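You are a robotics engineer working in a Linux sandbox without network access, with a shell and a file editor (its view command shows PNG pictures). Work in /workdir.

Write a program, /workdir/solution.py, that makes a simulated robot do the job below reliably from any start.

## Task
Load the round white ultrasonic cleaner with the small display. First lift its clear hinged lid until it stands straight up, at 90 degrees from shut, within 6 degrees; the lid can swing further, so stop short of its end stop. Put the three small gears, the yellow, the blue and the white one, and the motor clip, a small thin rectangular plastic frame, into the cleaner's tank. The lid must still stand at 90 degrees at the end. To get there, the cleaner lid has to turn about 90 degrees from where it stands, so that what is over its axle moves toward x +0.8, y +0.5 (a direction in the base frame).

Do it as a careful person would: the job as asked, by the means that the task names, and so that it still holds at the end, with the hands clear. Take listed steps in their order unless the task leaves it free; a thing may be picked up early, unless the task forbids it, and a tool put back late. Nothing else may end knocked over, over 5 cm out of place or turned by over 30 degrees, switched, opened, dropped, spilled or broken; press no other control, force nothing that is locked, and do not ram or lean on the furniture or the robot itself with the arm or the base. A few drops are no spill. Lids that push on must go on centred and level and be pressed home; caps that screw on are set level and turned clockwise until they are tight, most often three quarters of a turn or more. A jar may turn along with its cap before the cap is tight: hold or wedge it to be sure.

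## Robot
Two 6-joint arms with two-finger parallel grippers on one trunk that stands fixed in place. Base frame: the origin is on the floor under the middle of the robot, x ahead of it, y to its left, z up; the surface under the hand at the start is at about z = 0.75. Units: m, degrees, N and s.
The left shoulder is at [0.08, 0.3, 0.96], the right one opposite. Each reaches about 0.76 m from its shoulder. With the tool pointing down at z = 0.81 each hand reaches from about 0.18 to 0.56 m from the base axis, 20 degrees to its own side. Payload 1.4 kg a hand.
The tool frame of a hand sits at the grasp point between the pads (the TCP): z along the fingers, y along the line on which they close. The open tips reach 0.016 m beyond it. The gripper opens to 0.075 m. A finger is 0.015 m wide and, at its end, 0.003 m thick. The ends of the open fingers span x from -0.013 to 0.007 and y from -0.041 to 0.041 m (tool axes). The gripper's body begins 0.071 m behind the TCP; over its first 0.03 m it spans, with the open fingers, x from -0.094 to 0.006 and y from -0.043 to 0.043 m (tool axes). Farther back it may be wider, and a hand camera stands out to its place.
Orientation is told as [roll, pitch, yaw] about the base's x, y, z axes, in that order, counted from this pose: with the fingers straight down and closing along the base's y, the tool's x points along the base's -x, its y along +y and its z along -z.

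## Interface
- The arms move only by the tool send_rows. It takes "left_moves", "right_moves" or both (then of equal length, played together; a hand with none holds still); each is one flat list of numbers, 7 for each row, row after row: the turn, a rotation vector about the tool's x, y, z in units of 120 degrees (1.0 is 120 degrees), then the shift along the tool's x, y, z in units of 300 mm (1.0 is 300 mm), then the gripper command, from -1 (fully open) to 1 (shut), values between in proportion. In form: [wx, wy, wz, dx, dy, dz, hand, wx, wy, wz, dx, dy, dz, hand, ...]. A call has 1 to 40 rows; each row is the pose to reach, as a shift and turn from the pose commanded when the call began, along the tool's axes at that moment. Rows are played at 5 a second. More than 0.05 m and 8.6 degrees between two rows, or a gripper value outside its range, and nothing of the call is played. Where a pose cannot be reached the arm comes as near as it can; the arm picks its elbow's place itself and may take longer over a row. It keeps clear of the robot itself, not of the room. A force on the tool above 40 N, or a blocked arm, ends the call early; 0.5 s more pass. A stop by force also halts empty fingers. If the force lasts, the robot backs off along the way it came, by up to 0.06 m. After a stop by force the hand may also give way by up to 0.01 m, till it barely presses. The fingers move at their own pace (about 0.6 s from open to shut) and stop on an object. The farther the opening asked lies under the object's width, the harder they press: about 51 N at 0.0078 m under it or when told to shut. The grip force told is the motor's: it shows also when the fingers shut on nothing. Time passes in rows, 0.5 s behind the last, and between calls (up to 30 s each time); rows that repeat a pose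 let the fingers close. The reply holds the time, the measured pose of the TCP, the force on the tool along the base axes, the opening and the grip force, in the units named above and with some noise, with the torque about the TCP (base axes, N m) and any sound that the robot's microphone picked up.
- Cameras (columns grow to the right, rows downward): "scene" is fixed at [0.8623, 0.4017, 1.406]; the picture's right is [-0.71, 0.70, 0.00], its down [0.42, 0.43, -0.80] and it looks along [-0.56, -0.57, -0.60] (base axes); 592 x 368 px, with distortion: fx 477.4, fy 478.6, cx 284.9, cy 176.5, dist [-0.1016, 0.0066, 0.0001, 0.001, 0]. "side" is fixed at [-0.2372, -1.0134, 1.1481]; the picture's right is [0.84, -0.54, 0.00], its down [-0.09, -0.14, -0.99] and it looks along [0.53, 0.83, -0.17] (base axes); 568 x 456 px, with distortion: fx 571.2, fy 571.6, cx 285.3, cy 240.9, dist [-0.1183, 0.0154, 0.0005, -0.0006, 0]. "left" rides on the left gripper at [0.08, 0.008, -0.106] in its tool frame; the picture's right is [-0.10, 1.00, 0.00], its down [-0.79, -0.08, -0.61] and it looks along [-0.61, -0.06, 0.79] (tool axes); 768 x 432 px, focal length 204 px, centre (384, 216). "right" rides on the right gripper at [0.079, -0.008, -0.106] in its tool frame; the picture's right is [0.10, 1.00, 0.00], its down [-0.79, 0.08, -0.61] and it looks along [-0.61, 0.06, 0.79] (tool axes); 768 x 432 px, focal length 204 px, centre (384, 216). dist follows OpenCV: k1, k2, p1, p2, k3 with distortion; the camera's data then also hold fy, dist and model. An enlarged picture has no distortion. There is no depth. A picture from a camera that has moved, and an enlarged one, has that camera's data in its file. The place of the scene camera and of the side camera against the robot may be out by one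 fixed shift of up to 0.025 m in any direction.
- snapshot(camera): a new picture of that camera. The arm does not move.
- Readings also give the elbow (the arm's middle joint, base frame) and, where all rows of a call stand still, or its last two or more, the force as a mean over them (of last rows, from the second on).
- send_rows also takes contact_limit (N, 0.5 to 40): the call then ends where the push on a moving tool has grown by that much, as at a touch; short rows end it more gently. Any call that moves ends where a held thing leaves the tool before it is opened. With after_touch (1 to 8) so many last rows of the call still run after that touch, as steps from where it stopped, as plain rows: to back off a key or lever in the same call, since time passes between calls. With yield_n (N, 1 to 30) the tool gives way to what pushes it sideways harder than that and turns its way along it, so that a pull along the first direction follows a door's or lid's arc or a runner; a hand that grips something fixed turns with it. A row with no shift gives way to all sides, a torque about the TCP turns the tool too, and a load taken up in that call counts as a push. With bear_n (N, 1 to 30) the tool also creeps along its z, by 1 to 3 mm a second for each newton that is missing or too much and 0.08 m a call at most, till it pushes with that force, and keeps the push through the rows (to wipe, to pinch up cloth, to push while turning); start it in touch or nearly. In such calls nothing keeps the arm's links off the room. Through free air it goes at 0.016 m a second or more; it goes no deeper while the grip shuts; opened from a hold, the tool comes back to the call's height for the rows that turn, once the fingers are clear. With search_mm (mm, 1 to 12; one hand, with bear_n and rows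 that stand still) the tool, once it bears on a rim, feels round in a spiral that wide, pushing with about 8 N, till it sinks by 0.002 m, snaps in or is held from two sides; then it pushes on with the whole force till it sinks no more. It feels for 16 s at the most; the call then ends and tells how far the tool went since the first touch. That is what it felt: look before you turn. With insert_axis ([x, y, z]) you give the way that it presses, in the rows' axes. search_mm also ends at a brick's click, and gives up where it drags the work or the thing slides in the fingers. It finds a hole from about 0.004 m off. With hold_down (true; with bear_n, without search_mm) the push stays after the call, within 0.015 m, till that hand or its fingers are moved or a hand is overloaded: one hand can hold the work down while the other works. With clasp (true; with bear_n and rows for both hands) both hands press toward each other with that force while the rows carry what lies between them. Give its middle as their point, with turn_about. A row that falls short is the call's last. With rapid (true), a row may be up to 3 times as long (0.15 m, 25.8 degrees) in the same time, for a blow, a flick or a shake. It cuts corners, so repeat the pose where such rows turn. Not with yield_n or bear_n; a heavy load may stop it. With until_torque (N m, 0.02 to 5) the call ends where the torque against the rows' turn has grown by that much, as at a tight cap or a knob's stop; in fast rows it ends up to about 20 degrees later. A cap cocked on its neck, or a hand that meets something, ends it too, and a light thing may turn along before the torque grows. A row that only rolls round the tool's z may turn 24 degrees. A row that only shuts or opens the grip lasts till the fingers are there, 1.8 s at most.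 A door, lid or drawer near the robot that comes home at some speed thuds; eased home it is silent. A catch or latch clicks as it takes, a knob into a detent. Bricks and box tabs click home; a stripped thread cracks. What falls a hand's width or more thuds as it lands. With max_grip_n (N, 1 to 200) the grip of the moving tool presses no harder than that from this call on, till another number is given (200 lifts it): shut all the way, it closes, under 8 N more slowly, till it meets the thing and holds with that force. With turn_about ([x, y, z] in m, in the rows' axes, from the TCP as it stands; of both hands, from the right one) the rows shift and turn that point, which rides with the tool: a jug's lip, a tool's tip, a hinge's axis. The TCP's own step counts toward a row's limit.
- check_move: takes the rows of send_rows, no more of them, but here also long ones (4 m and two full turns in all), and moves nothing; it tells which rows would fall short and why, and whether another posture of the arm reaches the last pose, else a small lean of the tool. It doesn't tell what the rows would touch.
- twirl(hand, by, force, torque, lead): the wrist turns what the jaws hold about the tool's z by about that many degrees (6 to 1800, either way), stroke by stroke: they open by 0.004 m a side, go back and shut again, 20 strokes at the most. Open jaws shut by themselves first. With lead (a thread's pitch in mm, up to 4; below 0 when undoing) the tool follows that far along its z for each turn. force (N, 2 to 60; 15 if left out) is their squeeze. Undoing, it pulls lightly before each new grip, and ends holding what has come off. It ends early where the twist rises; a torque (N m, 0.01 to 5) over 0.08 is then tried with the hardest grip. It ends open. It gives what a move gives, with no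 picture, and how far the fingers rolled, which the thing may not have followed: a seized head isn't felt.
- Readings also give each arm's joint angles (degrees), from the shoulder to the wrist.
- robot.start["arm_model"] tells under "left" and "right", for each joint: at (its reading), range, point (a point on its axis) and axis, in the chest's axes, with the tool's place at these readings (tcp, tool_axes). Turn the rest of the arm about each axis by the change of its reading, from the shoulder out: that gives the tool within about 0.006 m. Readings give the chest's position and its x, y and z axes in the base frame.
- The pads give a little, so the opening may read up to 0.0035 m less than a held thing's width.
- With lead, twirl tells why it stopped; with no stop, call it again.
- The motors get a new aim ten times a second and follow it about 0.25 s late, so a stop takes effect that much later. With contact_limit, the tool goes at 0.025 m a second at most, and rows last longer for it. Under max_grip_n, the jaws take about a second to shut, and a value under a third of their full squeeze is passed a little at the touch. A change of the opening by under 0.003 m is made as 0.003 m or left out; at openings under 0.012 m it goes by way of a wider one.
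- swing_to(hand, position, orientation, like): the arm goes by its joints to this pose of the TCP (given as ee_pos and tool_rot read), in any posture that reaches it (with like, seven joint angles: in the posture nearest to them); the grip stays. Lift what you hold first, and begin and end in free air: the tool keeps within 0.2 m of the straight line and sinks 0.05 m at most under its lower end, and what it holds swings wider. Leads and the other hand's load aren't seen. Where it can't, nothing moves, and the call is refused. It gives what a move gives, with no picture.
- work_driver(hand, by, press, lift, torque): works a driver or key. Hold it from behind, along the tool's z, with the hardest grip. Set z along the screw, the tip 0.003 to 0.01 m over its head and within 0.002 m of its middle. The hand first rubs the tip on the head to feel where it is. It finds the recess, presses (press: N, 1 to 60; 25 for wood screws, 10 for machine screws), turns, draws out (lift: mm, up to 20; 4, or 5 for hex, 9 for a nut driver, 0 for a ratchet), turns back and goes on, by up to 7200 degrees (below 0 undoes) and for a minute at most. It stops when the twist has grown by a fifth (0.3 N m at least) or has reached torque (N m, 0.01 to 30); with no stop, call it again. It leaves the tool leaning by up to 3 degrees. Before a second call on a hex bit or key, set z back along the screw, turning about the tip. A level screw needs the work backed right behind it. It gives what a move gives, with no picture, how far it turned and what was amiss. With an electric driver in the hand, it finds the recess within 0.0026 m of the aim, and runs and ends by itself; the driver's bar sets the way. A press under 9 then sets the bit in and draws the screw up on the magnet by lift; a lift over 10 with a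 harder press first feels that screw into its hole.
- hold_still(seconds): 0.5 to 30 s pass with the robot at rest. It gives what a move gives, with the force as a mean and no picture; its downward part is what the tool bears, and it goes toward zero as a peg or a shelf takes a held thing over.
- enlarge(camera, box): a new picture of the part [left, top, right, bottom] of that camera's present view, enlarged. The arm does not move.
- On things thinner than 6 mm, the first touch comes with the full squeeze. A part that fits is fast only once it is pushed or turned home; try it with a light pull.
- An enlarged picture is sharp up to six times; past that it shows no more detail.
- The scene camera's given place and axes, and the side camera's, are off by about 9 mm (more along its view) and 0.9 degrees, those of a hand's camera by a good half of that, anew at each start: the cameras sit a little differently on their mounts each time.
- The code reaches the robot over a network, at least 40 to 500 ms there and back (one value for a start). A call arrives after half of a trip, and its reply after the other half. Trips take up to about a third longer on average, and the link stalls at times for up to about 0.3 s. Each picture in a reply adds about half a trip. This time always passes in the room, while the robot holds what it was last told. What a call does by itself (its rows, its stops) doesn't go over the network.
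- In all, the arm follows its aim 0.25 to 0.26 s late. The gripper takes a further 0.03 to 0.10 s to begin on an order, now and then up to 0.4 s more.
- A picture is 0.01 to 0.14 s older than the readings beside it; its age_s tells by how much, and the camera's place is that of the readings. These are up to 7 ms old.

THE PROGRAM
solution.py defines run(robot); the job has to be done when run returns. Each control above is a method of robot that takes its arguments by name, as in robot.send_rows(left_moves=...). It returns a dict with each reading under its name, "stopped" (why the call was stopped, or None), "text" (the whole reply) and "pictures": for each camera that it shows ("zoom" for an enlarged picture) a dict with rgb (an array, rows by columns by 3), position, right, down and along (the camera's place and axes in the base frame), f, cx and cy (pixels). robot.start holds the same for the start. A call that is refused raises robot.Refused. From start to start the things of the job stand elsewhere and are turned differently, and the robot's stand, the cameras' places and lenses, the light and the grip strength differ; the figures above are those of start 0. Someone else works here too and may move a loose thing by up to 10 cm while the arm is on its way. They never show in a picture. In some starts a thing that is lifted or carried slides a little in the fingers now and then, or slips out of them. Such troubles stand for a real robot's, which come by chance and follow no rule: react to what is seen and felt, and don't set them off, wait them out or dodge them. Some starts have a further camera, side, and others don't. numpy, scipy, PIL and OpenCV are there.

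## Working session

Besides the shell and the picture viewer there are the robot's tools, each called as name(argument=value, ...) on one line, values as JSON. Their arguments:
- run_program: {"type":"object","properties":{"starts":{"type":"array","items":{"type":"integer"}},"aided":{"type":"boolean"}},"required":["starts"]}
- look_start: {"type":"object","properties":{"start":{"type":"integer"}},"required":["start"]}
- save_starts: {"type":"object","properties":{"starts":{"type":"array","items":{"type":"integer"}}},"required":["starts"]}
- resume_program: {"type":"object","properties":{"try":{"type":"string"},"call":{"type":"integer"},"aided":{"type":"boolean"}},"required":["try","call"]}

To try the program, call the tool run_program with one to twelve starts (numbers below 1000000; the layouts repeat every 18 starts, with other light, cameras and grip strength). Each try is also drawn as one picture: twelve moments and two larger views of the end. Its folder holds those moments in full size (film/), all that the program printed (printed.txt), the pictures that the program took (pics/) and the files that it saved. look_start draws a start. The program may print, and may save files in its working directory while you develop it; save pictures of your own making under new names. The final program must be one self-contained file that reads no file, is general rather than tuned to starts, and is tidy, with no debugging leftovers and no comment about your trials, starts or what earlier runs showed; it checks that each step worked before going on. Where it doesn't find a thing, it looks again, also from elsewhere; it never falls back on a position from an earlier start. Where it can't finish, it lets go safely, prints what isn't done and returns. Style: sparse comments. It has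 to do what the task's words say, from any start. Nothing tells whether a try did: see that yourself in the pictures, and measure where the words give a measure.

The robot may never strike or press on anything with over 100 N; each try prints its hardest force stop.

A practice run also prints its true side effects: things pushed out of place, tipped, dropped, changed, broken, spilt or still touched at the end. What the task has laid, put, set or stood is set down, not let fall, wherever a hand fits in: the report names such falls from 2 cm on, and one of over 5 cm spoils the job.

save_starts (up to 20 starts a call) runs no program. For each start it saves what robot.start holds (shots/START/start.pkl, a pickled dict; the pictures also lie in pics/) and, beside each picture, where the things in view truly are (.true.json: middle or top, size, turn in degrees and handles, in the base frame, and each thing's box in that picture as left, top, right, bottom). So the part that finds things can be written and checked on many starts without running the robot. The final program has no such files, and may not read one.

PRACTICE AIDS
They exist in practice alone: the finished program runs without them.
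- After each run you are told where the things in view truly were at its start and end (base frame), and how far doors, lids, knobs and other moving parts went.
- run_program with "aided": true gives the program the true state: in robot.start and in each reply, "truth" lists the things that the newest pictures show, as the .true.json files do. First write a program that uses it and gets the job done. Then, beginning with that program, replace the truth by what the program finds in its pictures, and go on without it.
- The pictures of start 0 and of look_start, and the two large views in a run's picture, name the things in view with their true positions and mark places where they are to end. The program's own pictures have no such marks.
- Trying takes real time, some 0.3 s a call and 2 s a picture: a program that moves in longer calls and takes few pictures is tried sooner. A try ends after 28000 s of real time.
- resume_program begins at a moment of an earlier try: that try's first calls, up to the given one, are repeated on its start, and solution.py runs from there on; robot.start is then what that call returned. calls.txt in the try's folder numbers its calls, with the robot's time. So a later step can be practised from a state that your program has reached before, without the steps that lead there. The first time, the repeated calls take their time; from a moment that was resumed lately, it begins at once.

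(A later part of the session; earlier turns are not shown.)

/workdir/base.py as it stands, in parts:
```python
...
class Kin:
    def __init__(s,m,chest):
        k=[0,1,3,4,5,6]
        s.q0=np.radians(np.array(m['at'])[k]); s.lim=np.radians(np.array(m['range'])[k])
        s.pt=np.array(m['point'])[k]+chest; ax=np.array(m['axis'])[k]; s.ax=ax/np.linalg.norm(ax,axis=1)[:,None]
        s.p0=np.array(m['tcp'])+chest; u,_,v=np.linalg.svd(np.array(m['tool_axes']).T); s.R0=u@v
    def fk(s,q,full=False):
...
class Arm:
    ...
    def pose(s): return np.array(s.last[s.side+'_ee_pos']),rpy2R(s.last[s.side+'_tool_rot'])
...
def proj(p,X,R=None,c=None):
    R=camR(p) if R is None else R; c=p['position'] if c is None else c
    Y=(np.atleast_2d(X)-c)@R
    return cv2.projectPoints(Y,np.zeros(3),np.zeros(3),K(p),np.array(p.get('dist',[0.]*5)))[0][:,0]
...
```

```bash
cd /workdir; mkdir -p src; cat > src/a_geom.py <<'E'
"""Open the ultrasonic cleaner's lid to 90 degrees and set three gears and the motor clip into its tank."""
import cv2
import numpy as np
from scipy import ndimage
from scipy.spatial import cKDTree
from scipy.spatial.transform import Rotation

TABLE = 0.75
UP = np.array([0.0, 0.0, 1.0])
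DOWNWARD = np.diag([-1.0, 1.0, -1.0])
JOINTS = [0, 1, 3, 4, 5, 6]


class Trouble(Exception):
    """A step that could not be done."""


def unit(v):
    return v / np.linalg.norm(v, axis=-1, keepdims=True)


def turn(vector):
    return Rotation.from_rotvec(vector).as_matrix()


def turn_of(matrix):
    return Rotation.from_matrix(matrix).as_rotvec()


def squared_up(matrix):
    u, _, v = np.linalg.svd(matrix)
    return u @ v


def heading(v):
    return np.degrees(np.arctan2(v[1], v[0]))


def along(degrees):
    a = np.radians(degrees)
    return np.stack([np.cos(a), np.sin(a), 0 * a], -1)


def attitude(yaw, tilt):
    """Tool axes with level jaws, the fingers leaning out by tilt toward the heading yaw."""
    yaw, tilt = np.broadcast_arrays(yaw, tilt)
    angles = np.stack([0 * yaw, -tilt, yaw], -1)
    return Rotation.from_euler("xyz", angles, degrees=True).as_matrix() @ DOWNWARD


def skew(v):
    return np.cross(np.eye(3), np.asarray(v)[..., None, :])


def warp_points(h, xy):
    out = xy @ h[:, :2].T + h[:, 2]
    return out[..., :2] / out[..., 2:]


class Chain:
    """Kinematics of one arm; joint angles may come in batches."""

    def __init__(self, model, chest, axes):
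        self.home = np.radians(model["at"])[JOINTS]
        self.low, self.high = np.radians(model["range"])[JOINTS].T
        self.points = chest + np.array(model["point"])[JOINTS] @ axes
        self.axes = unit(np.array(model["axis"])[JOINTS] @ axes)
        self.tcp = chest + np.array(model["tcp"]) @ axes
        self.tool = squared_up((np.array(model["tool_axes"]) @ axes).T)
        upper, fore = self.points[2] - self.points[1], self.points[3] - self.points[2]
        straight = self.home[2] - np.arccos(unit(upper) @ unit(fore))
        self.low, self.high = self.low + np.radians(2.5), self.high - np.radians(2.5)
        self.low[2] = straight + np.radians(6)
        self.skews = skew(self.axes)

    def frames(self, q):
        """TCP, tool axes, and each joint's place and axis."""
        d = np.asarray(q) - self.home
        rot, shift = np.eye(3), np.zeros(d.shape[:-1] + (3,))
        points, axes = [], []
        for j, k in enumerate(self.skews):
            points.append(rot @ self.points[j] + shift)
            axes.append(rot @ self.axes[j] + 0 * shift)
            a = d[..., j, None, None]
            rot = rot @ (np.eye(3) + np.sin(a) * k + (1 - np.cos(a)) * (k @ k))
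            shift = points[-1] - rot @ self.points[j]
        return rot @ self.tcp + shift, rot @ self.tool, np.stack(points, -2), np.stack(axes, -2)

    @staticmethod
    def jacobian(p, points, axes):
        return np.concatenate([np.cross(axes, p[..., None, :] - points), axes], -1).swapaxes(-1, -2)

    def solve(self, p, rot, q=None, frames=None, rounds=30):
        """Joint angles for poses, and whether they reach them."""
        p, rot = np.asarray(p, float), np.asarray(rot)
        shape = np.broadcast_shapes(p.shape[:-1], rot.shape[:-2])
        p = np.broadcast_to(p, shape + (3,)).reshape(-1, 3)
        rot = np.broadcast_to(rot, shape + (3, 3)).reshape(-1, 3, 3)
        q = np.broadcast_to(self.home if q is None else q, shape + (6,)).reshape(-1, 6).copy()
        scale = np.array([1, 1, 1, 0.15, 0.15, 0.15])
        for _ in range(rounds):
            at, axes_now, points, axes = (frames or self.frames)(q)
            miss = np.hstack([p - at, turn_of(rot @ axes_now.swapaxes(1, 2))]) * scale
            reached = np.abs(miss).max(1) < 1e-4
            if reached.all():
                break
            jac = self.jacobian(at, points, axes) * scale[:, None]
            jt = jac.swapaxes(1, 2)
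            step = np.linalg.solve(jt @ jac + 2e-5 * np.eye(6), jt @ miss[..., None])[..., 0]
            step /= np.maximum(1, np.abs(step).max(1, keepdims=True) / 0.4)
            q = np.clip(q + step, self.low, self.high)
        return q.reshape(shape + (6,)), reached.reshape(shape)


class Picture:
    """A picture, seen from its view's best known camera pose."""

    def __init__(self, data, view):
        self.rgb, self.view = np.ascontiguousarray(data["rgb"]), view
        self.k = np.array([[data["f"], 0, data["cx"] - 0.5], [0, data.get("fy", data["f"]), data["cy"] - 0.5], [0, 0, 1]])

    def project(self, points):
        local = (points - self.view.place) @ self.view.axes
        depth = np.maximum(local[..., 2:], 1e-4)
        return local[..., :2] / depth * np.diag(self.k)[:2] + self.k[:2, 2]

    def inside(self, uv, border=1):
        h, w = self.rgb.shape[:2]
        return (uv[..., 0] > border) & (uv[..., 0] < w - 1 - border) & (uv[..., 1] > border) & (uv[..., 1] < h - 1 - border)

    def rays(self, uv):
        return np.concatenate([(uv - self.k[:2, 2]) / np.diag(self.k)[:2], np.ones(uv.shape[:-1] + (1,))], -1)

    def sample(self, image, points):
        """Values of an image of this picture at a two-dimensional array of points."""
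        uv = np.clip(self.project(points), -9, 9999).astype(np.float32)
        return cv2.remap(image, uv[..., 0], uv[..., 1], cv2.INTER_LINEAR)


def plane_grid(centre, half, step, z):
    n = int(round(half / step))
    offsets = np.arange(-n, n + 1) * step
    x, y = np.meshgrid(centre[0] + offsets, centre[1] + offsets, indexing="ij")
    return np.stack([x, y, np.full_like(x, z)], -1)
E
cat > src/b_calib.py <<'E'


# Errors of one arm: joint offsets, sag of three joints, play of the first, camera mount, place of the base.
OFFSET, SAG, PLAY, MOUNT, BASE = slice(0, 6), slice(6, 9), 9, slice(10, 16), slice(16, 22)
ERROR_SIZE = np.r_[[0.03] * 6, [0.06] * 3, 0.003, [0.005] * 3, [0.01] * 3, 0.006, 0.006, 0.005, 0.01, 0.01, 0.005]
VIEW_SLACK = np.array([0.0004] * 3 + [0.0015] * 3)


class Model:
    """Where one hand and its camera truly are, given the joint readings."""

    def __init__(self, chain):
        self.chain = chain
        self.errors = np.zeros(len(ERROR_SIZE))
        self.play = 0.0
        self.tips_seen = []

    def levers(self, q):
        _, _, points, axes = self.chain.frames(q)
        return np.cross(axes[..., 1:4, :], points[..., 5:, :] - points[..., 1:4, :])[..., 2]

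    def frames(self, q, play=None):
        e = self.errors
        bent = q + e[OFFSET]
        bent[..., 1:4] += e[SAG] * self.levers(q)
        bent[..., 0] += e[PLAY] * (self.play if play is None else play)
        p, rot, points, axes = self.chain.frames(bent)
        lean, foot = turn(e[BASE][3:]), self.chain.points[0]
        shift = foot + e[BASE][:3] - lean @ foot
        return p @ lean.T + shift, lean @ rot, points @ lean.T + shift, axes @ lean.T

    def solve(self, p, rot, q=None):
        return self.chain.solve(p, rot, q, self.frames)

    def mount(self, errors=None):
        e = (self.errors if errors is None else errors)[MOUNT]
        return self.camera_place + e[:3], turn(e[3:]) @ self.camera_axes

    def camera(self, q, play=None):
        """The camera's place and axes, and how they change with the errors."""
        p, rot, points, axes = self.frames(q, play)
        place, mounted = self.mount()
        place = p + rot @ place
        jac = np.zeros((6, len(ERROR_SIZE)))
        jac[:, OFFSET] = self.chain.jacobian(place, points, axes)
        jac[:, SAG] = jac[:, 1:4] * self.levers(q)
        jac[:, PLAY] = jac[:, 0] * (self.play if play is None else play)
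        jac[:, MOUNT] = np.kron(np.eye(2), rot)
        jac[:, BASE] = np.eye(6)
        jac[:3, BASE][:, 3:] = -skew(place - self.chain.points[0])
        return place, rot @ mounted, jac

    def tip_misses(self, errors):
        """How far the fingertips are seen from where the mount puts them, in standard errors."""
        place, axes = self.mount(errors)
        local = (np.array([tip for tip, _ in self.tips_seen]) - place) @ axes
        return (local[:, :2] / local[:, 2:] - [ray[:2] for _, ray in self.tips_seen]).ravel() / 0.0008


class View:
    """One standpoint of a hand's camera."""

    def __init__(self, model, q, opening):
        self.model, self.q, self.play, self.opening = model, q, model.play, opening
        self.slack = np.zeros(6)
        self.links = 0
        self.update()

    def update(self):
        place, axes, self.jac = self.model.camera(self.q, self.play)
        self.place, self.axes = place + self.slack[:3], turn(self.slack[3:]) @ axes

    def on_plane(self, rays, z=TABLE):
        d = rays @ self.axes.T
        return self.place + d * (z - self.place[2]) / np.minimum(d[..., 2:], -1e-3)


def chroma(rgb):
    v = np.log(rgb.astype(np.float32) + 6)
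    return np.stack([v[..., 0] - v[..., 1], v[..., 1] - v[..., 2]], -1)


def hand_mask(picture, grow=0.003):
    """Where the hand hides the view."""
    place, axes = picture.view.model.mount()
    mask = np.zeros(picture.rgb.shape[:2], np.uint8)
    for part in hand_parts(picture.view.opening):
        local = ((part[:, None] + grow * np.vstack([np.eye(3), -np.eye(3)])).reshape(-1, 3) - place) @ axes
        uv = local[:, :2] / local[:, 2:] * picture.k[0, 0] + picture.k[:2, 2]
        cv2.fillConvexPoly(mask, cv2.convexHull(np.round(uv).astype(np.int32)), 1)
    return mask


def wood_mask(picture):
    smooth = cv2.GaussianBlur(picture.rgb, (0, 0), 1.2)
    c = chroma(smooth)
    wood = (c[..., 0] > 0.03) & (c[..., 0] < 0.55) & (c[..., 1] > 0.17) & (smooth[..., 0] > 30)
    return wood & (hand_mask(picture) == 0)


class Calibration:
    """Finds the arms' errors from the table's grain, matched between views of the hands' cameras."""

    def __init__(self, models):
        self.models, self.views, self.links = models, [], []
        self.sift = cv2.SIFT_create(2500, contrastThreshold=0.01, edgeThreshold=15)

    def find_features(self, picture):
        view, step = picture.view, 0.0007
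        height = view.place[2] - TABLE
        ahead = view.axes[:, 2] * [1, 1, 0]
        grid = plane_grid(view.place + 0.6 * height * ahead, min(0.28, 0.06 + 1.1 * height), step, TABLE)
        usable = picture.sample(wood_mask(picture).astype(np.float32), grid) > 0.9
        distance = np.linalg.norm(grid - view.place, axis=-1)
        depth = (grid - view.place) @ view.axes[:, 2]
        usable &= depth * distance / (height * picture.k[0, 0]) < 0.0025
        grey = np.log(picture.sample(picture.rgb.sum(2, dtype=np.float32), grid) + 15)
        weight = usable.astype(np.float32)
        grey -= cv2.GaussianBlur(grey * weight, (0, 0), 8) / (cv2.GaussianBlur(weight, (0, 0), 8) + 1e-6)
        grey = np.clip(128 + 500 * grey * weight, 0, 255).astype(np.uint8)
        found = self.sift.detect(grey, cv2.erode(usable.astype(np.uint8), np.ones((9, 9))))
        upright = [cv2.KeyPoint(*k.pt, k.size, 0, k.response, k.octave) for k in {k.pt: k for k in found}.values()]
        view.rays, view.looks, view.focal = np.zeros((0, 3)), None, picture.k[0, 0]
        if len(upright) > 20:
            upright, view.looks = self.sift.compute(grey, upright)
            spots = grid[0, 0] + np.array([[k.pt[1], k.pt[0], 0] for k in upright]) * step
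            view.rays = picture.rays(picture.project(spots))

    def match(self, a, b, reach):
        pa, pb = a.on_plane(a.rays)[:, :2], b.on_plane(b.rays)[:, :2]
        unlike = (a.looks ** 2).sum(1)[:, None] + (b.looks ** 2).sum(1) - 2 * a.looks @ b.looks.T
        apart = np.hypot(pa[:, :1] - pb[:, 0], pa[:, 1:] - pb[:, 1])
        unlike[apart > max(reach, 0.02)] = 1e9
        best, rows = unlike.argmin(1), np.arange(len(pa))
        first = unlike[rows, best].copy()
        unlike[rows, best] = 1e9
        i = np.flatnonzero((first < 0.6 * unlike.min(1)) & (first < 1.2e5) & (apart[rows, best] < reach))
        if len(i) < 15:
            return
        _, agree = cv2.findHomography(pa[i], pb[best[i]], cv2.RANSAC, 0.001)
        i = i[agree.ravel() > 0] if agree is not None else []
        if len(i) >= 15:
            i = np.random.default_rng(0).permutation(i)[:70]
            self.links.append((a, b, a.rays[i], b.rays[best[i]]))
            a.links, b.links = a.links + 1, b.links + 1

    def add(self, picture):
        view = picture.view
        self.find_features(picture)
        if view.looks is None:
            return
        tree = cKDTree(view.on_plane(view.rays))
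        shared = [np.isfinite(tree.query(v.on_plane(v.rays), distance_upper_bound=0.01)[0]).sum() for v in self.views]
        settled = sum(v.model is view.model and v.links > 0 for v in self.views) >= 5
        for n in np.argsort(shared)[::-1][:7]:
            if shared[n] > 30:
                self.match(view, self.views[n], 0.012 if settled else 0.045)
        self.views.append(view)
        self.adjust()

    @staticmethod
    def transfer(a, b, rays_a, rays_b):
        """Pixel misses in view b of table points of view a, and their change with both poses."""
        spots = a.on_plane(rays_a)
        da, db = spots - a.place, spots - b.place
        local = db @ b.axes
        flat = local[:, :2] / local[:, 2:]
        lens = np.concatenate([np.broadcast_to(np.eye(2), (len(flat), 2, 2)), -flat[..., None]], 2)
        lens = b.focal * lens / local[:, 2, None, None] @ b.axes.T
        slide = lens @ (np.eye(3) - (da / da[:, 2:])[..., None] * UP)
        jac = np.concatenate([slide, -slide @ skew(da), -lens, lens @ skew(db)], 2)
        return b.focal * (flat - rays_b[:, :2]), jac

    def adjust(self):
        n = len(ERROR_SIZE)
        sizes = np.r_[np.tile(ERROR_SIZE, len(self.models)), np.tile(VIEW_SLACK, len(self.views))]
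        first = n * len(self.models)
        slot = {v: slice(6 * i, 6 * i + 6) for i, v in enumerate(self.views)}
        for soft in (8, 3, 1, 0.6, 0.5, 0.5):
            poses = np.zeros((6 * len(self.views), len(sizes)))
            poses[:, first:] = np.eye(len(poses))
            for v in self.views:
                poses[slot[v], n * self.models.index(v.model):][:, :n] = v.jac
            normal, pull = np.zeros((len(poses), len(poses))), np.zeros(len(poses))
            for a, b, rays_a, rays_b in self.links:
                miss, jac = self.transfer(a, b, rays_a, rays_b)
                weight = np.repeat(1.5 / (1 + (miss ** 2).sum(1) / soft ** 2) ** 2, 2)
                index, jac = np.r_[slot[a], slot[b]], jac.reshape(-1, 12)
                normal[np.ix_(index, index)] += jac.T * weight @ jac
                pull[index] += jac.T @ (weight * miss.ravel())
            values = np.concatenate([m.errors for m in self.models] + [v.slack for v in self.views])
            normal = poses.T @ normal @ poses + np.diag(sizes ** -2.0)
            pull = poses.T @ pull + values / sizes ** 2
            for i, m in enumerate(self.models):
                if m.tips_seen:
                    miss = m.tip_misses(m.errors)
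                    jac = np.array([m.tip_misses(m.errors + d) - miss for d in 1e-6 * np.eye(n)]) / 1e-6
                    normal[n * i:n * i + n, n * i:n * i + n] += jac @ jac.T
                    pull[n * i:n * i + n] += jac @ miss
            values -= np.linalg.solve(normal, pull)
            for i, m in enumerate(self.models):
                m.errors = values[n * i:n * i + n].copy()
            for v in self.views:
                v.slack = values[first:][slot[v]].copy()
                v.update()
E
cat > src/c_hand.py <<'E'


# A finger's outline in the tool's x and z, with its thickness there.
FINGER = np.array([[0.007, 0.016, 0.003], [-0.005, 0.016, 0.003], [0.007, -0.012, 0.008], [-0.033, -0.012, 0.008],
                   [0.007, -0.033, 0.017], [-0.055, -0.033, 0.017], [0.007, -0.05, 0.025], [-0.097, -0.05, 0.025],
                   [0.007, -0.068, 0.025], [-0.097, -0.068, 0.025]])


def box(low, high):
    return np.array(np.meshgrid(*zip(low, high))).reshape(3, -1).T


def hand_parts(opening):
    """Corners of the hand's convex pieces in the tool frame."""
    parts = []
    for side in (-1, 1):
        for k in range(0, len(FINGER) - 2, 2):
            x, z, thick = FINGER[k:k + 4].T
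            parts.append(np.vstack([np.c_[x, side * (opening / 2 + t), z] for t in (0 * thick, thick)]))
    return parts + [box((-0.097, -0.043, -0.09), (0.007, 0.043, -0.062)), box((-0.073, -0.029, -0.15), (-0.015, 0.029, -0.09))]
E
cat > build.sh <<'E'
#!/bin/bash
cd /workdir; cat src/[a-z]_*.py > lib.py
E
chmod +x build.sh; ./build.sh
cat > t1.py <<'E'
from lib import *
import pickle,sys,time
np.set_printoptions(precision=2,suppress=True,linewidth=200)
def load(run,verbose=False):
    d=pickle.load(open(run+'/log.pkl','rb'));log=d['log'];s=d['start']
    ch=Chain(s['arm_model']['right'],np.array(s['chest position']),np.array(s['chest axes']));m=Model(ch)
    def campose(p): return np.array(p['position']),squared_up(np.c_[p['right'],p['down'],p['along']])
    c,A=campose(s['pictures']['right']); m.camera_place=ch.tool.T@(c-ch.tcp); m.camera_axes=ch.tool.T@A
    cal=Calibration([m]);pics=[];last=None
    for l in log:
        q=l['q'].copy();c,A=campose(l['pic']);R=A@m.camera_axes.T;p=c-R@m.camera_place
        for it in range(2):
            at,rot,P,Ax=ch.frames(q);J=ch.jacobian(at,P,Ax);W=np.array([1e4]*3+[3e3]*3)
            q+=np.linalg.lstsq(np.vstack([J*W[:,None],np.eye(6)*1500]),np.r_[np.r_[p-at,turn_of(R@rot.T)]*W,(l['q']-q)*1500],rcond=None)[0]
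        if last is not None: m.play=np.clip(m.play+(q[0]-last)/0.004,-1,1)
        last=q[0]
        v=View(m,q,l.get('w',0.075));pic=Picture(l['pic'],v);p0,A0=v.place,v.axes;t=time.time();cal.add(pic)
        pics.append([pic]+[Picture(z,v) for z in l.get('zoom',[])])
        if verbose: print(len(v.rays),v.links,'moved',(v.place-p0)*1000,np.degrees(turn_of(v.axes@A0.T)),'slack',v.slack[:3]*1000,np.degrees(v.slack[3:]),round(time.time()-t,2))
    e=m.errors;print('off',np.degrees(e[OFFSET]),'sag',np.degrees(e[SAG]),'play',np.degrees(e[PLAY]),'mount',e[MOUNT][:3]*1000,np.degrees(e[MOUNT][3:]),'base',e[BASE][:3]*1000,np.degrees(e[BASE][3:]))
    return d,cal,pics
if __name__=='__main__':
    for r in sys.argv[1:]: 
        d,cal,pics=load(r,True)
    pic=pics[2][0];im=pic.rgb.copy();im[wood_mask(pic)]//=2;im[hand_mask(pic)>0,0]=150;cv2.imwrite('v/m.png',im[...,::-1])
E
python3 t1.py runs/004_start0 runs/005_start9
```

```text
1884 0 moved [0. 0. 0.] [0. 0. 0.] slack [0. 0. 0.] [0. 0. 0.] 0.79
1867 1 moved [-0.28 -2.97  3.28] [-1.6  -1.    0.52] slack [ 0.02 -0.02  0.05] [-0.02 -0.02 -0.  ] 0.72
1850 2 moved [-0.02  0.52 -1.32] [-0.18  0.12 -0.17] slack [-0.03  0.   -0.05] [-0.02  0.   -0.01] 0.59
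1876 3 moved [ 1.5   1.38 -0.73] [ 0.05 -0.05 -0.26] slack [-0.1   0.13  0.01] [ 0.01  0.02 -0.  ] 0.73
1858 4 moved [0.04 0.22 0.98] [-0.09 -0.02 -0.14] slack [-0.1   0.09  0.19] [-0.02  0.02 -0.01] 0.77
1825 5 moved [-0.12 -0.04  0.18] [-0.06 -0.03  0.02] slack [0.   0.01 0.05] [-0.02  0.01  0.  ] 0.88
1832 6 moved [ 0.9   0.05 -0.25] [-0.09 -0.04  0.03] slack [ 0.11 -0.04 -0.11] [-0.03 -0.02  0.02] 1.09
1826 7 moved [ 1.29  0.45 -0.17] [ 0.   -0.04  0.02] slack [ 0.18  0.2  -0.28] [-0.01 -0.03  0.  ] 1.42
1700 7 moved [-7.87  0.38 -0.1 ] [-0.17 -0.15 -0.02] slack [-0.02 -0.07 -0.14] [-0.03 -0.01 -0.03] 1.44
1824 7 moved [-0.29 -0.01 -0.08] [ 0.02 -0.1   0.03] slack [-0.02 -0.04 -0.01] [-0.   -0.01 -0.03] 1.45
1736 7 moved [0.2  0.02 0.24] [ 0.03 -0.04  0.06] slack [0.1  0.06 0.2 ] [ 0.03 -0.03  0.02] 1.38
1870 7 moved [-0.06  0.21  0.14] [-0.03  0.01  0.06] slack [-0.12  0.13  0.19] [-0.01  0.01  0.02] 1.45
1813 7 moved [-0.47 -0.33 -0.3 ] [-0.    0.04 -0.04] slack [-0.12 -0.06 -0.17] [-0.01  0.03  0.01] 1.43
1825 7 moved [0.23 0.06 0.12] [0.02 0.02 0.03] slack [ 0.04 -0.    0.02] [-0.    0.    0.01] 1.47
1849 7 moved [-0.11  0.14  0.13] [ 0.02 -0.01 -0.03] slack [-0.09  0.16  0.12] [ 0.02 -0.01 -0.03] 1.47
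1848 7 moved [ 2.44  0.26 -1.38] [-0.   -0.29 -0.02] slack [ 0.17 -0.07 -0.25] [-0.04 -0.08  0.03] 1.53
1842 7 moved [0.94 0.29 0.3 ] [ 0.1  -0.04 -0.06] slack [0.22 0.17 0.08] [ 0.04 -0.01  0.02] 1.1
1778 7 moved [ 0.14 -0.27 -0.46] [-0.05  0.04  0.01] slack [ 0.14 -0.12 -0.13] [-0.02  0.01 -0.02] 1.14
1723 4 moved [ 0.05  0.05 -0.09] [ 0.02 -0.04  0.02] slack [ 0.05  0.   -0.04] [ 0.01 -0.01  0.02] 1.26
963 1 moved [ 0.07 -0.23  0.02] [-0.06 -0.02 -0.01] slack [ 0.03 -0.18  0.01] [-0.02 -0.   -0.03] 0.62
1925 7 moved [-0.18  0.04 -0.34] [-0.    0.1   0.04] slack [-0.2  -0.04 -0.34] [-0.01  0.07  0.04] 1.22
1877 7 moved [-0.38 -0.31  0.11] [-0.07  0.01 -0.02] slack [-0.1  -0.21  0.02] [-0.05  0.01 -0.02] 1.11
1833 7 moved [ 0.01  0.2  -0.04] [-0.02  0.01  0.03] slack [-0.11  0.07  0.08] [-0.    0.02  0.04] 1.22
1831 7 moved [0.37 0.14 0.21] [-0.02  0.    0.01] slack [0.1  0.06 0.07] [-0.01 -0.    0.01] 1.21
1834 7 moved [0.25 0.18 0.39] [ 0.01 -0.08 -0.01] slack [0.04 0.09 0.23] [ 0.   -0.05 -0.01] 1.07
1867 7 moved [-0.24  0.14  0.14] [0.03 0.01 0.01] slack [-0.13  0.16  0.14] [0.02 0.01 0.  ] 1.24
off [ 0.    0.78 -0.56 -0.56  1.8   0.12] sag [-0.48 -0.79 -5.41] play -0.13974906823774289 mount [ 4.56  5.44 -4.27] [ 0.02  0.03 -0.15] base [ 0.    0.   -0.82] [ 0.03 -0.89  0.  ]
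1814 0 moved [0. 0. 0.] [0. 0. 0.] slack [0. 0. 0.] [0. 0. 0.] 0.43
1829 1 moved [ 0.02 -0.14  0.11] [-0.02 -0.03 -0.04] slack [-0.01 -0.01  0.03] [ 0.01 -0.   -0.02] 0.55
1882 2 moved [-0.06 -0.17 -0.12] [-0.07  0.05  0.  ] slack [ 0.03 -0.05 -0.05] [-0. -0.  0.] 0.71
1823 3 moved [-0.32  0.13  0.21] [0.08 0.11 0.02] slack [-0.1   0.04 -0.02] [-0.01  0.01  0.02] 0.76
1685 4 moved [-1.25 -6.21 -0.74] [-0.44 -0.69  1.11] slack [ 0.03 -0.04 -0.06] [-0.01 -0.01 -0.02] 0.82
1729 5 moved [-3.61 -2.31  6.1 ] [-0.37  0.52  0.52] slack [-0.01 -0.03 -0.06] [-0.02  0.02  0.05] 0.77
1813 6 moved [-0.09 -0.19 -0.08] [-0.08 -0.03  0.03] slack [ 0.03 -0.07 -0.  ] [-0.04 -0.01 -0.01] 0.86
1762 7 moved [2.06 0.67 0.59] [-0.13 -0.13  0.43] slack [ 0.1   0.14 -0.22] [-0.02 -0.06  0.09] 0.93
1780 7 moved [ 0.   -0.41  0.88] [-0.1  -0.01 -0.  ] slack [-0.02 -0.35  0.13] [-0.06  0.01  0.03] 0.93
1852 7 moved [-1.97 -2.39  0.08] [-0.23  0.03 -0.01] slack [-0.03 -0.24  0.13] [-0.09 -0.03 -0.02] 0.94
1856 7 moved [-0.17 -0.43  0.74] [-0.    0.03  0.04] slack [ 0.02 -0.13  0.1 ] [-0.01  0.02  0.02] 1.15
1244 5 moved [ 0.12 -0.15  0.34] [-0.06 -0.07  0.05] slack [ 0.09 -0.14  0.08] [-0.04 -0.04 -0.02] 0.98
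1851 7 moved [-0.37 -0.06 -0.35] [-0.01  0.03 -0.01] slack [-0.13 -0.12 -0.27] [-0.02  0.03 -0.02] 1.58
1839 7 moved [-0.22  0.03 -0.18] [-0.03 -0.02  0.01] slack [-0.16  0.01 -0.1 ] [-0.02  0.    0.03] 1.66
off [ 0.    1.18 -0.15  0.02 -0.22 -1.87] sag [-0.28 -0.45 -3.49] play -0.1359879925377216 mount [ 4.61 -1.89 -8.76] [ 0.52 -0.26 -0.16] base [-0.    0.   -2.23] [-0.12 -1.33  0.  ]
```

View /workdir/v/m.png

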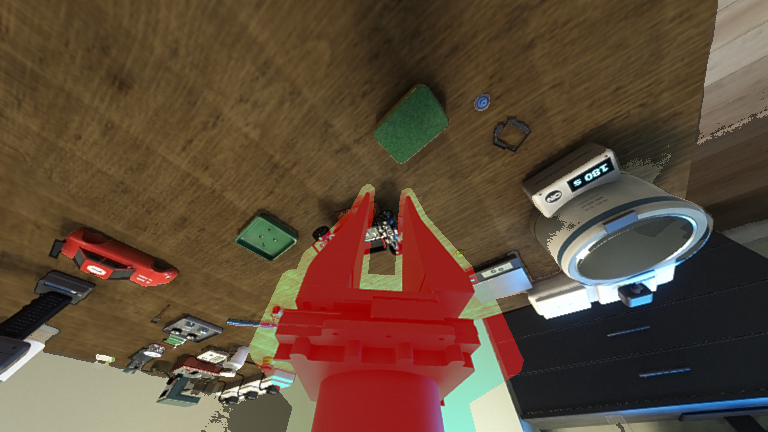

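```bash
cd /workdir; cat > t2.py <<'E'
from t1 import *
d,cal,pics=load('runs/005_start9')
pickle.dump([[ (p.rgb,p.k,p.view.place,p.view.axes) for p in g] for g in pics],open('cal005.pkl','wb'))
E
python3 t2.py; cat > t3.py <<'E'
from lib import *
import pickle,types
def mk(t):
    p=Picture.__new__(Picture);p.rgb,p.k=t[0],t[1];p.view=types.SimpleNamespace(place=t[2],axes=t[3]);return p
P=[[mk(t) for t in g] for g in pickle.load(open('cal005.pkl','rb'))]
def gridlines(im,a,b,step=.01):
    im=im.copy()
    for v in np.arange(-1,1,step):
        i=int(round((v-a[0])/(a[1]-a[0])));j=int(round((v-b[0])/(b[1]-b[0])))
        if 0<=i<len(a): im[i,::4]=(255,0,0);cv2.putText(im,str(round(v*1000)),(1,i-1),0,.35,(255,255,0))
        if 0<=j<len(b): im[::4,j]=(255,0,0);cv2.putText(im,str(round(v*1000)),(j+1,10),0,.35,(255,255,0))
    return im
if __name__=='__main__':
  C=np.array([.455,-.009,0]);f=along(53.);s=np.cross(UP,f)
  out=[]
  for k in(10,11,8):
    a=np.arange(-.12,.09,.00025);b=np.arange(-.08,.08,.00025)
    G=C+a[:,None,None]*f+b[None,:,None]*s+UP*.838
    out.append(gridlines(P[k][1].sample(P[k][1].rgb,G),a,b))
  cv2.imwrite('v/m.png',np.hstack(out)[...,::-1])
E
python3 t3.py
```

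```text
off [ 0.    1.18 -0.15  0.02 -0.22 -1.87] sag [-0.28 -0.45 -3.49] play -0.1359879925377216 mount [ 4.61 -1.89 -8.76] [ 0.52 -0.26 -0.16] base [-0.    0.   -2.23] [-0.12 -1.33  0.  ]
```

View /workdir/v/m.png

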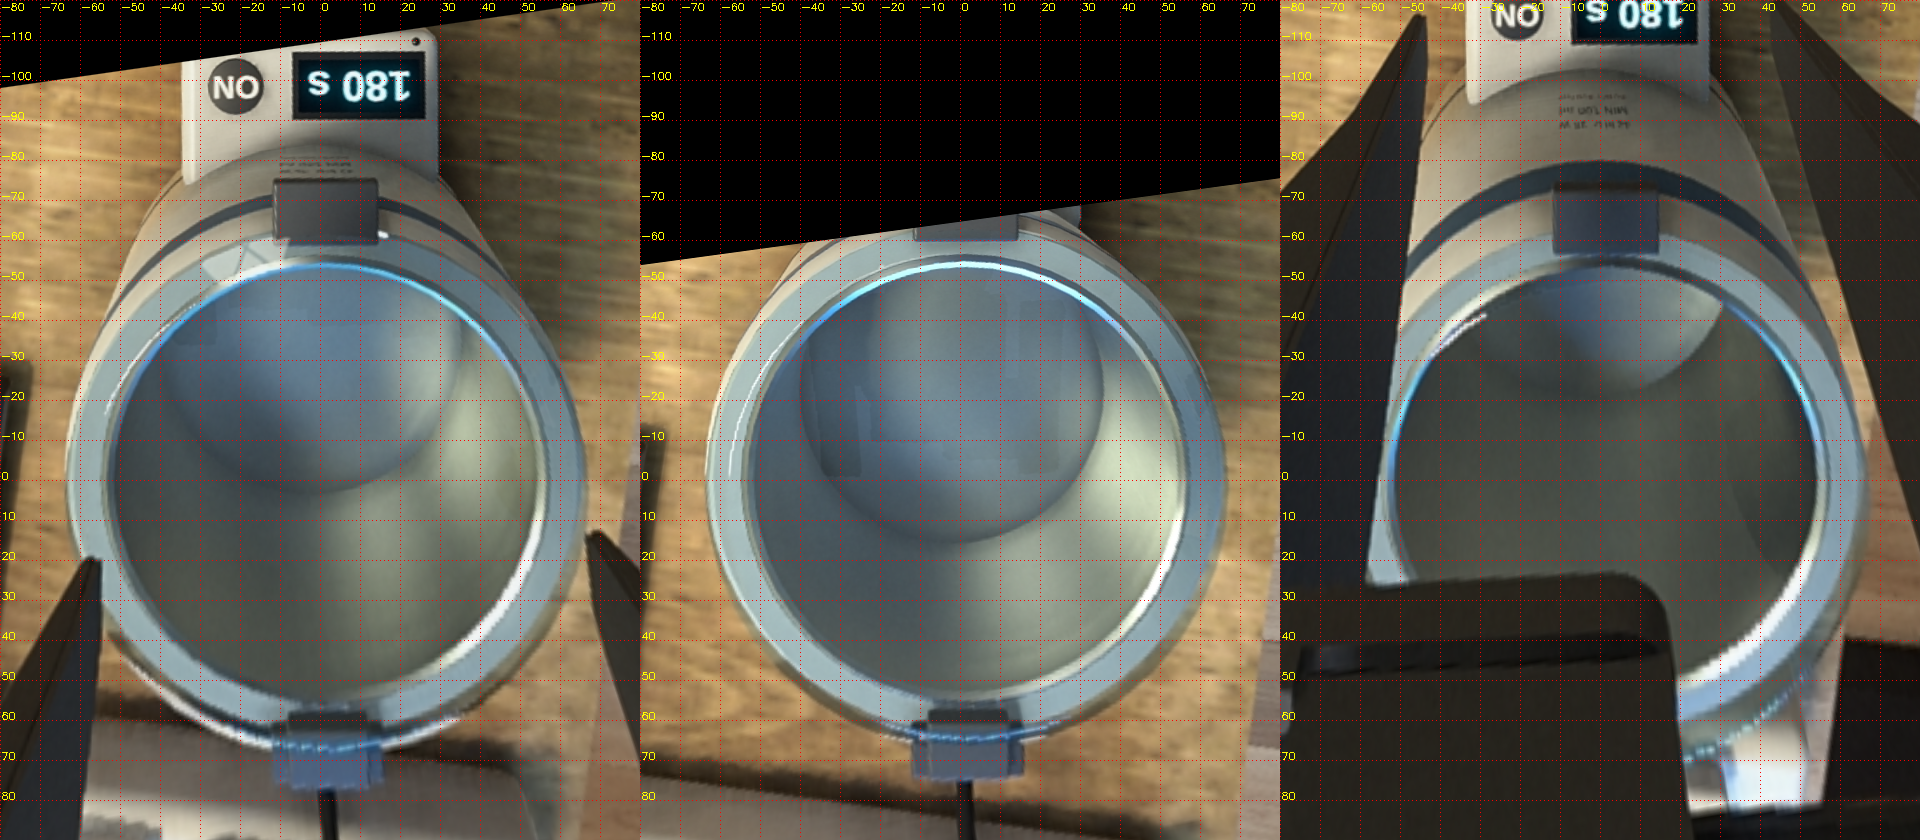

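```bash
cd /workdir; cat > t4.py <<'E'
from t3 import *
C=np.array([.455,-.009,0]);f=along(53.);s=np.cross(UP,f)
for k in (7,8,9,10,11,12,13):
    c=P[k][0].view.place-C;print(k,np.round([c@f,c@s,c[2]],4))
out=[]
a=np.arange(-.07,.07,.00025);b=np.arange(-.07,.07,.00025)
for z in(.765,):
  for k in(10,11,8):
    G=C+a[:,None,None]*f+b[None,:,None]*s+UP*z
    out.append(gridlines(P[k][1].sample(P[k][1].rgb,G),a,b))
top=np.hstack(out);out=[]
for k in (8,12,13):
    zz=np.arange(.75,.85,.0002);th=np.arange(-.056,.056,.0002)
    G=C+.0012*s+.066*(-np.cos(th/.066)[None,:,None]*f+np.sin(th/.066)[None,:,None]*s)+zz[:,None,None]*UP
    out.append(gridlines(P[k][1].sample(P[k][1].rgb,G),zz,th))
mid=np.hstack(out);out=[]
a=np.arange(-.085,-.05,.0001);b=np.arange(-.028,.028,.0001)
for k in (10,12,13):
    G=C+a[:,None,None]*f+b[None,:,None]*s+UP*.843
    out.append(gridlines(P[k][2].sample(P[k][2].rgb,G),a,b,.005))
bot=np.hstack(out)
w=min(x.shape[1] for x in(top,mid,bot))
cv2.imwrite('v/m.png',np.vstack([x[:,:w] for x in(top,mid,bot)])[...,::-1])
E
python3 t4.py
```

```text
7 [-0.2422 -0.0137  1.0094]
8 [-0.207  -0.0142  0.9853]
9 [-0.2383 -0.0119  0.9763]
10 [-0.1451 -0.0142  1.0182]
11 [-0.0996 -0.0143  1.0293]
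12 [-0.1754 -0.0643  1.0091]
13 [-0.2053  0.0558  0.9693]
```

View /workdir/v/m.png

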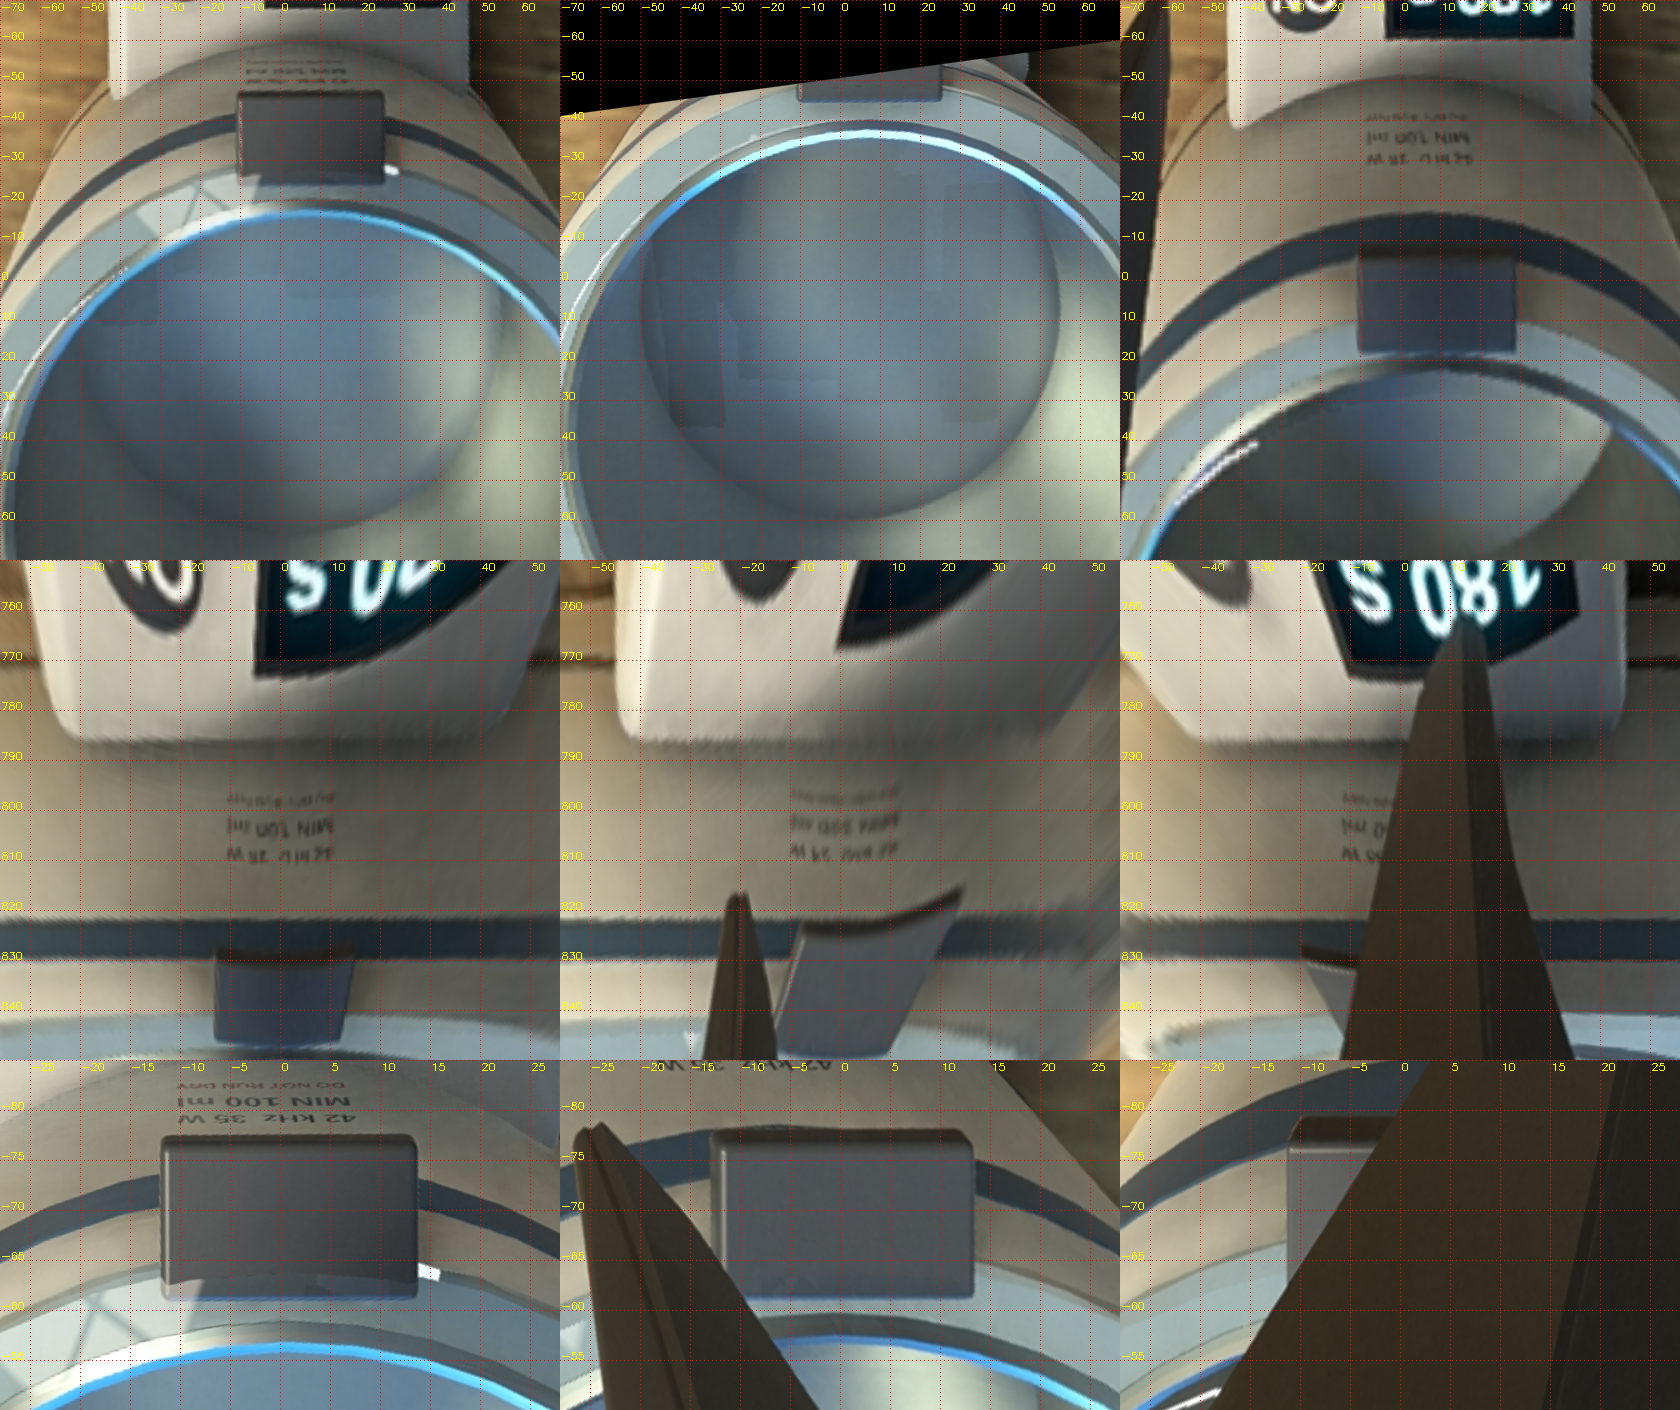

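```bash
cd /workdir; cat > t5.py <<'E'
from base import *
ims=[]
for s,cam in((3,'scene'),(6,'scene'),(7,'scene'),(0,'side'),(17,'scene'),(14,'scene')):
    d=pickle.load(open(f'shots/{s}/start.pkl','rb'));p=d['pictures'][cam];im=(255*(p['rgb']/255.)**.6).astype(np.uint8).copy()
    lo=(-.12,-.39,.833);hi=(.12,.39,.893)
    c=np.array(np.meshgrid(*zip(lo,hi))).reshape(3,-1).T
    for a in c:
        for b in c:
            if (a!=b).sum()==1:
                P=a+np.linspace(0,1,30)[:,None]*(b-a);u=proj(p,P);ok=(np.abs(u-[300,200])<400).all(1)
                for v in u[ok]: cv2.circle(im,tuple(int(round(x)) for x in v),1,(255,0,0),-1)
    ims.append(cv2.resize(im,(592,368)))
cv2.imwrite('v/m.png',np.vstack([np.hstack(ims[:3]),np.hstack(ims[3:])])[...,::-1])
E
python3 t5.py
```

```text
(no output)
```

View /workdir/v/m.png

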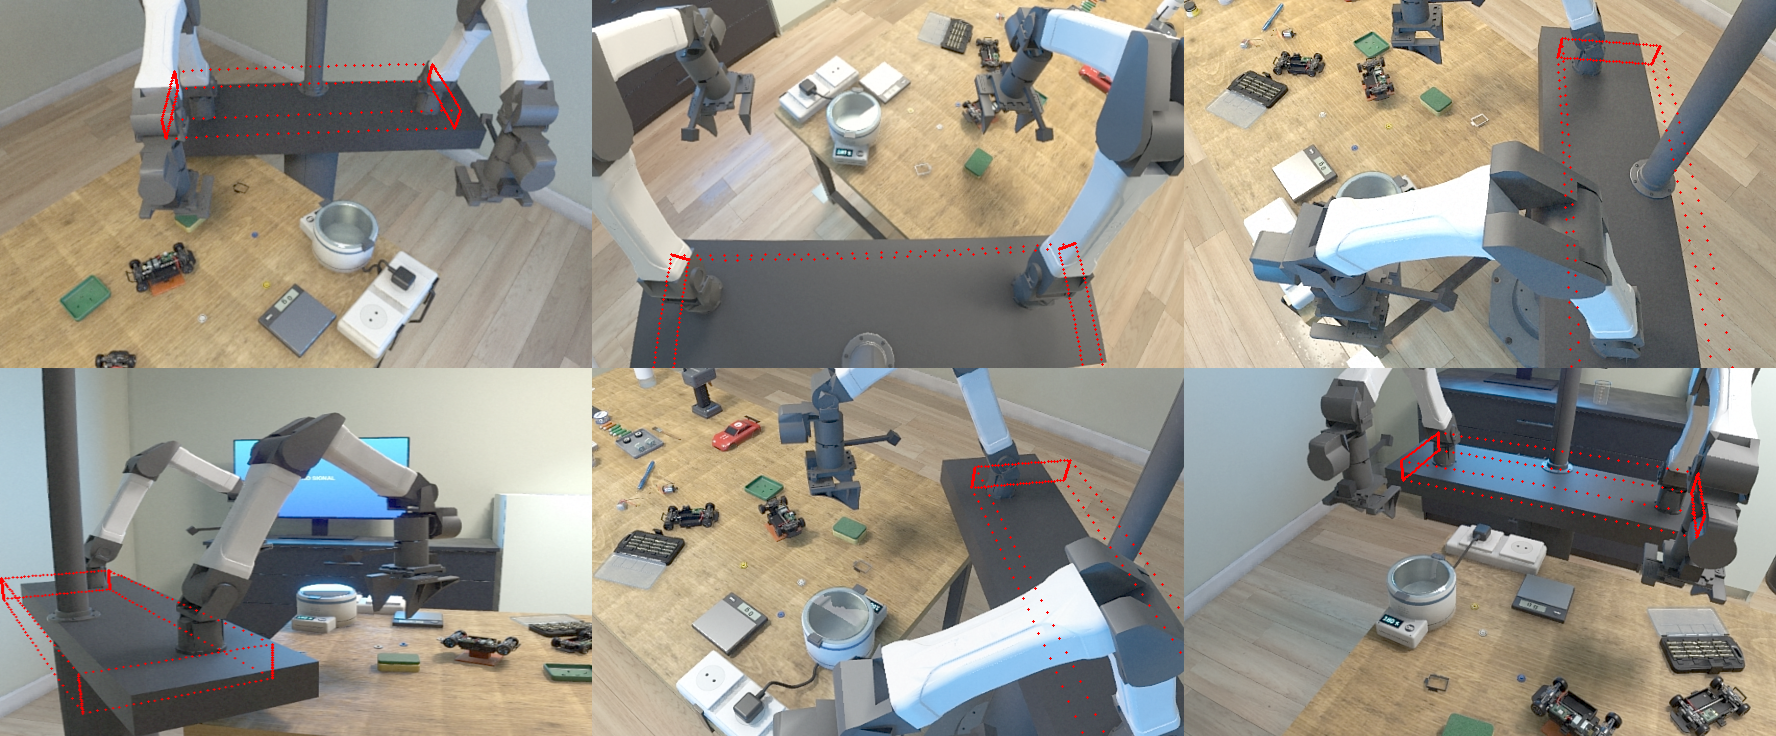

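```bash
cd /workdir; cat > t6.py <<'E'
from base import *
from scipy.optimize import least_squares
def pic(s,c='scene'): return pickle.load(open(f'shots/{s}/start.pkl','rb'))['pictures'][c]
for obs in ([(pic(7),(354,33)),(pic(17),(348,91)),(pic(14),(201,99)),(pic(0,'side'),(319*568/592,293*456/368)),(pic(0),(253,82))],
            [(pic(0,'side'),(319*568/592,328*456/368)),(pic(0),(253,104))]):
    r=least_squares(lambda x:np.concatenate([proj(p,x)[0]-u for p,u in obs]),[.1,-.4,.85]);print(r.x,r.fun.round())
E
python3 t6.py
```

```text
[ 0.16601888 -0.43312169  0.87321065] [ 3. -1. 10.  6. -5.  4.  2. -4. -5.  2.]
[ 0.15756448 -0.43909586  0.81095976] [-1. -0. -3.  0.]
```

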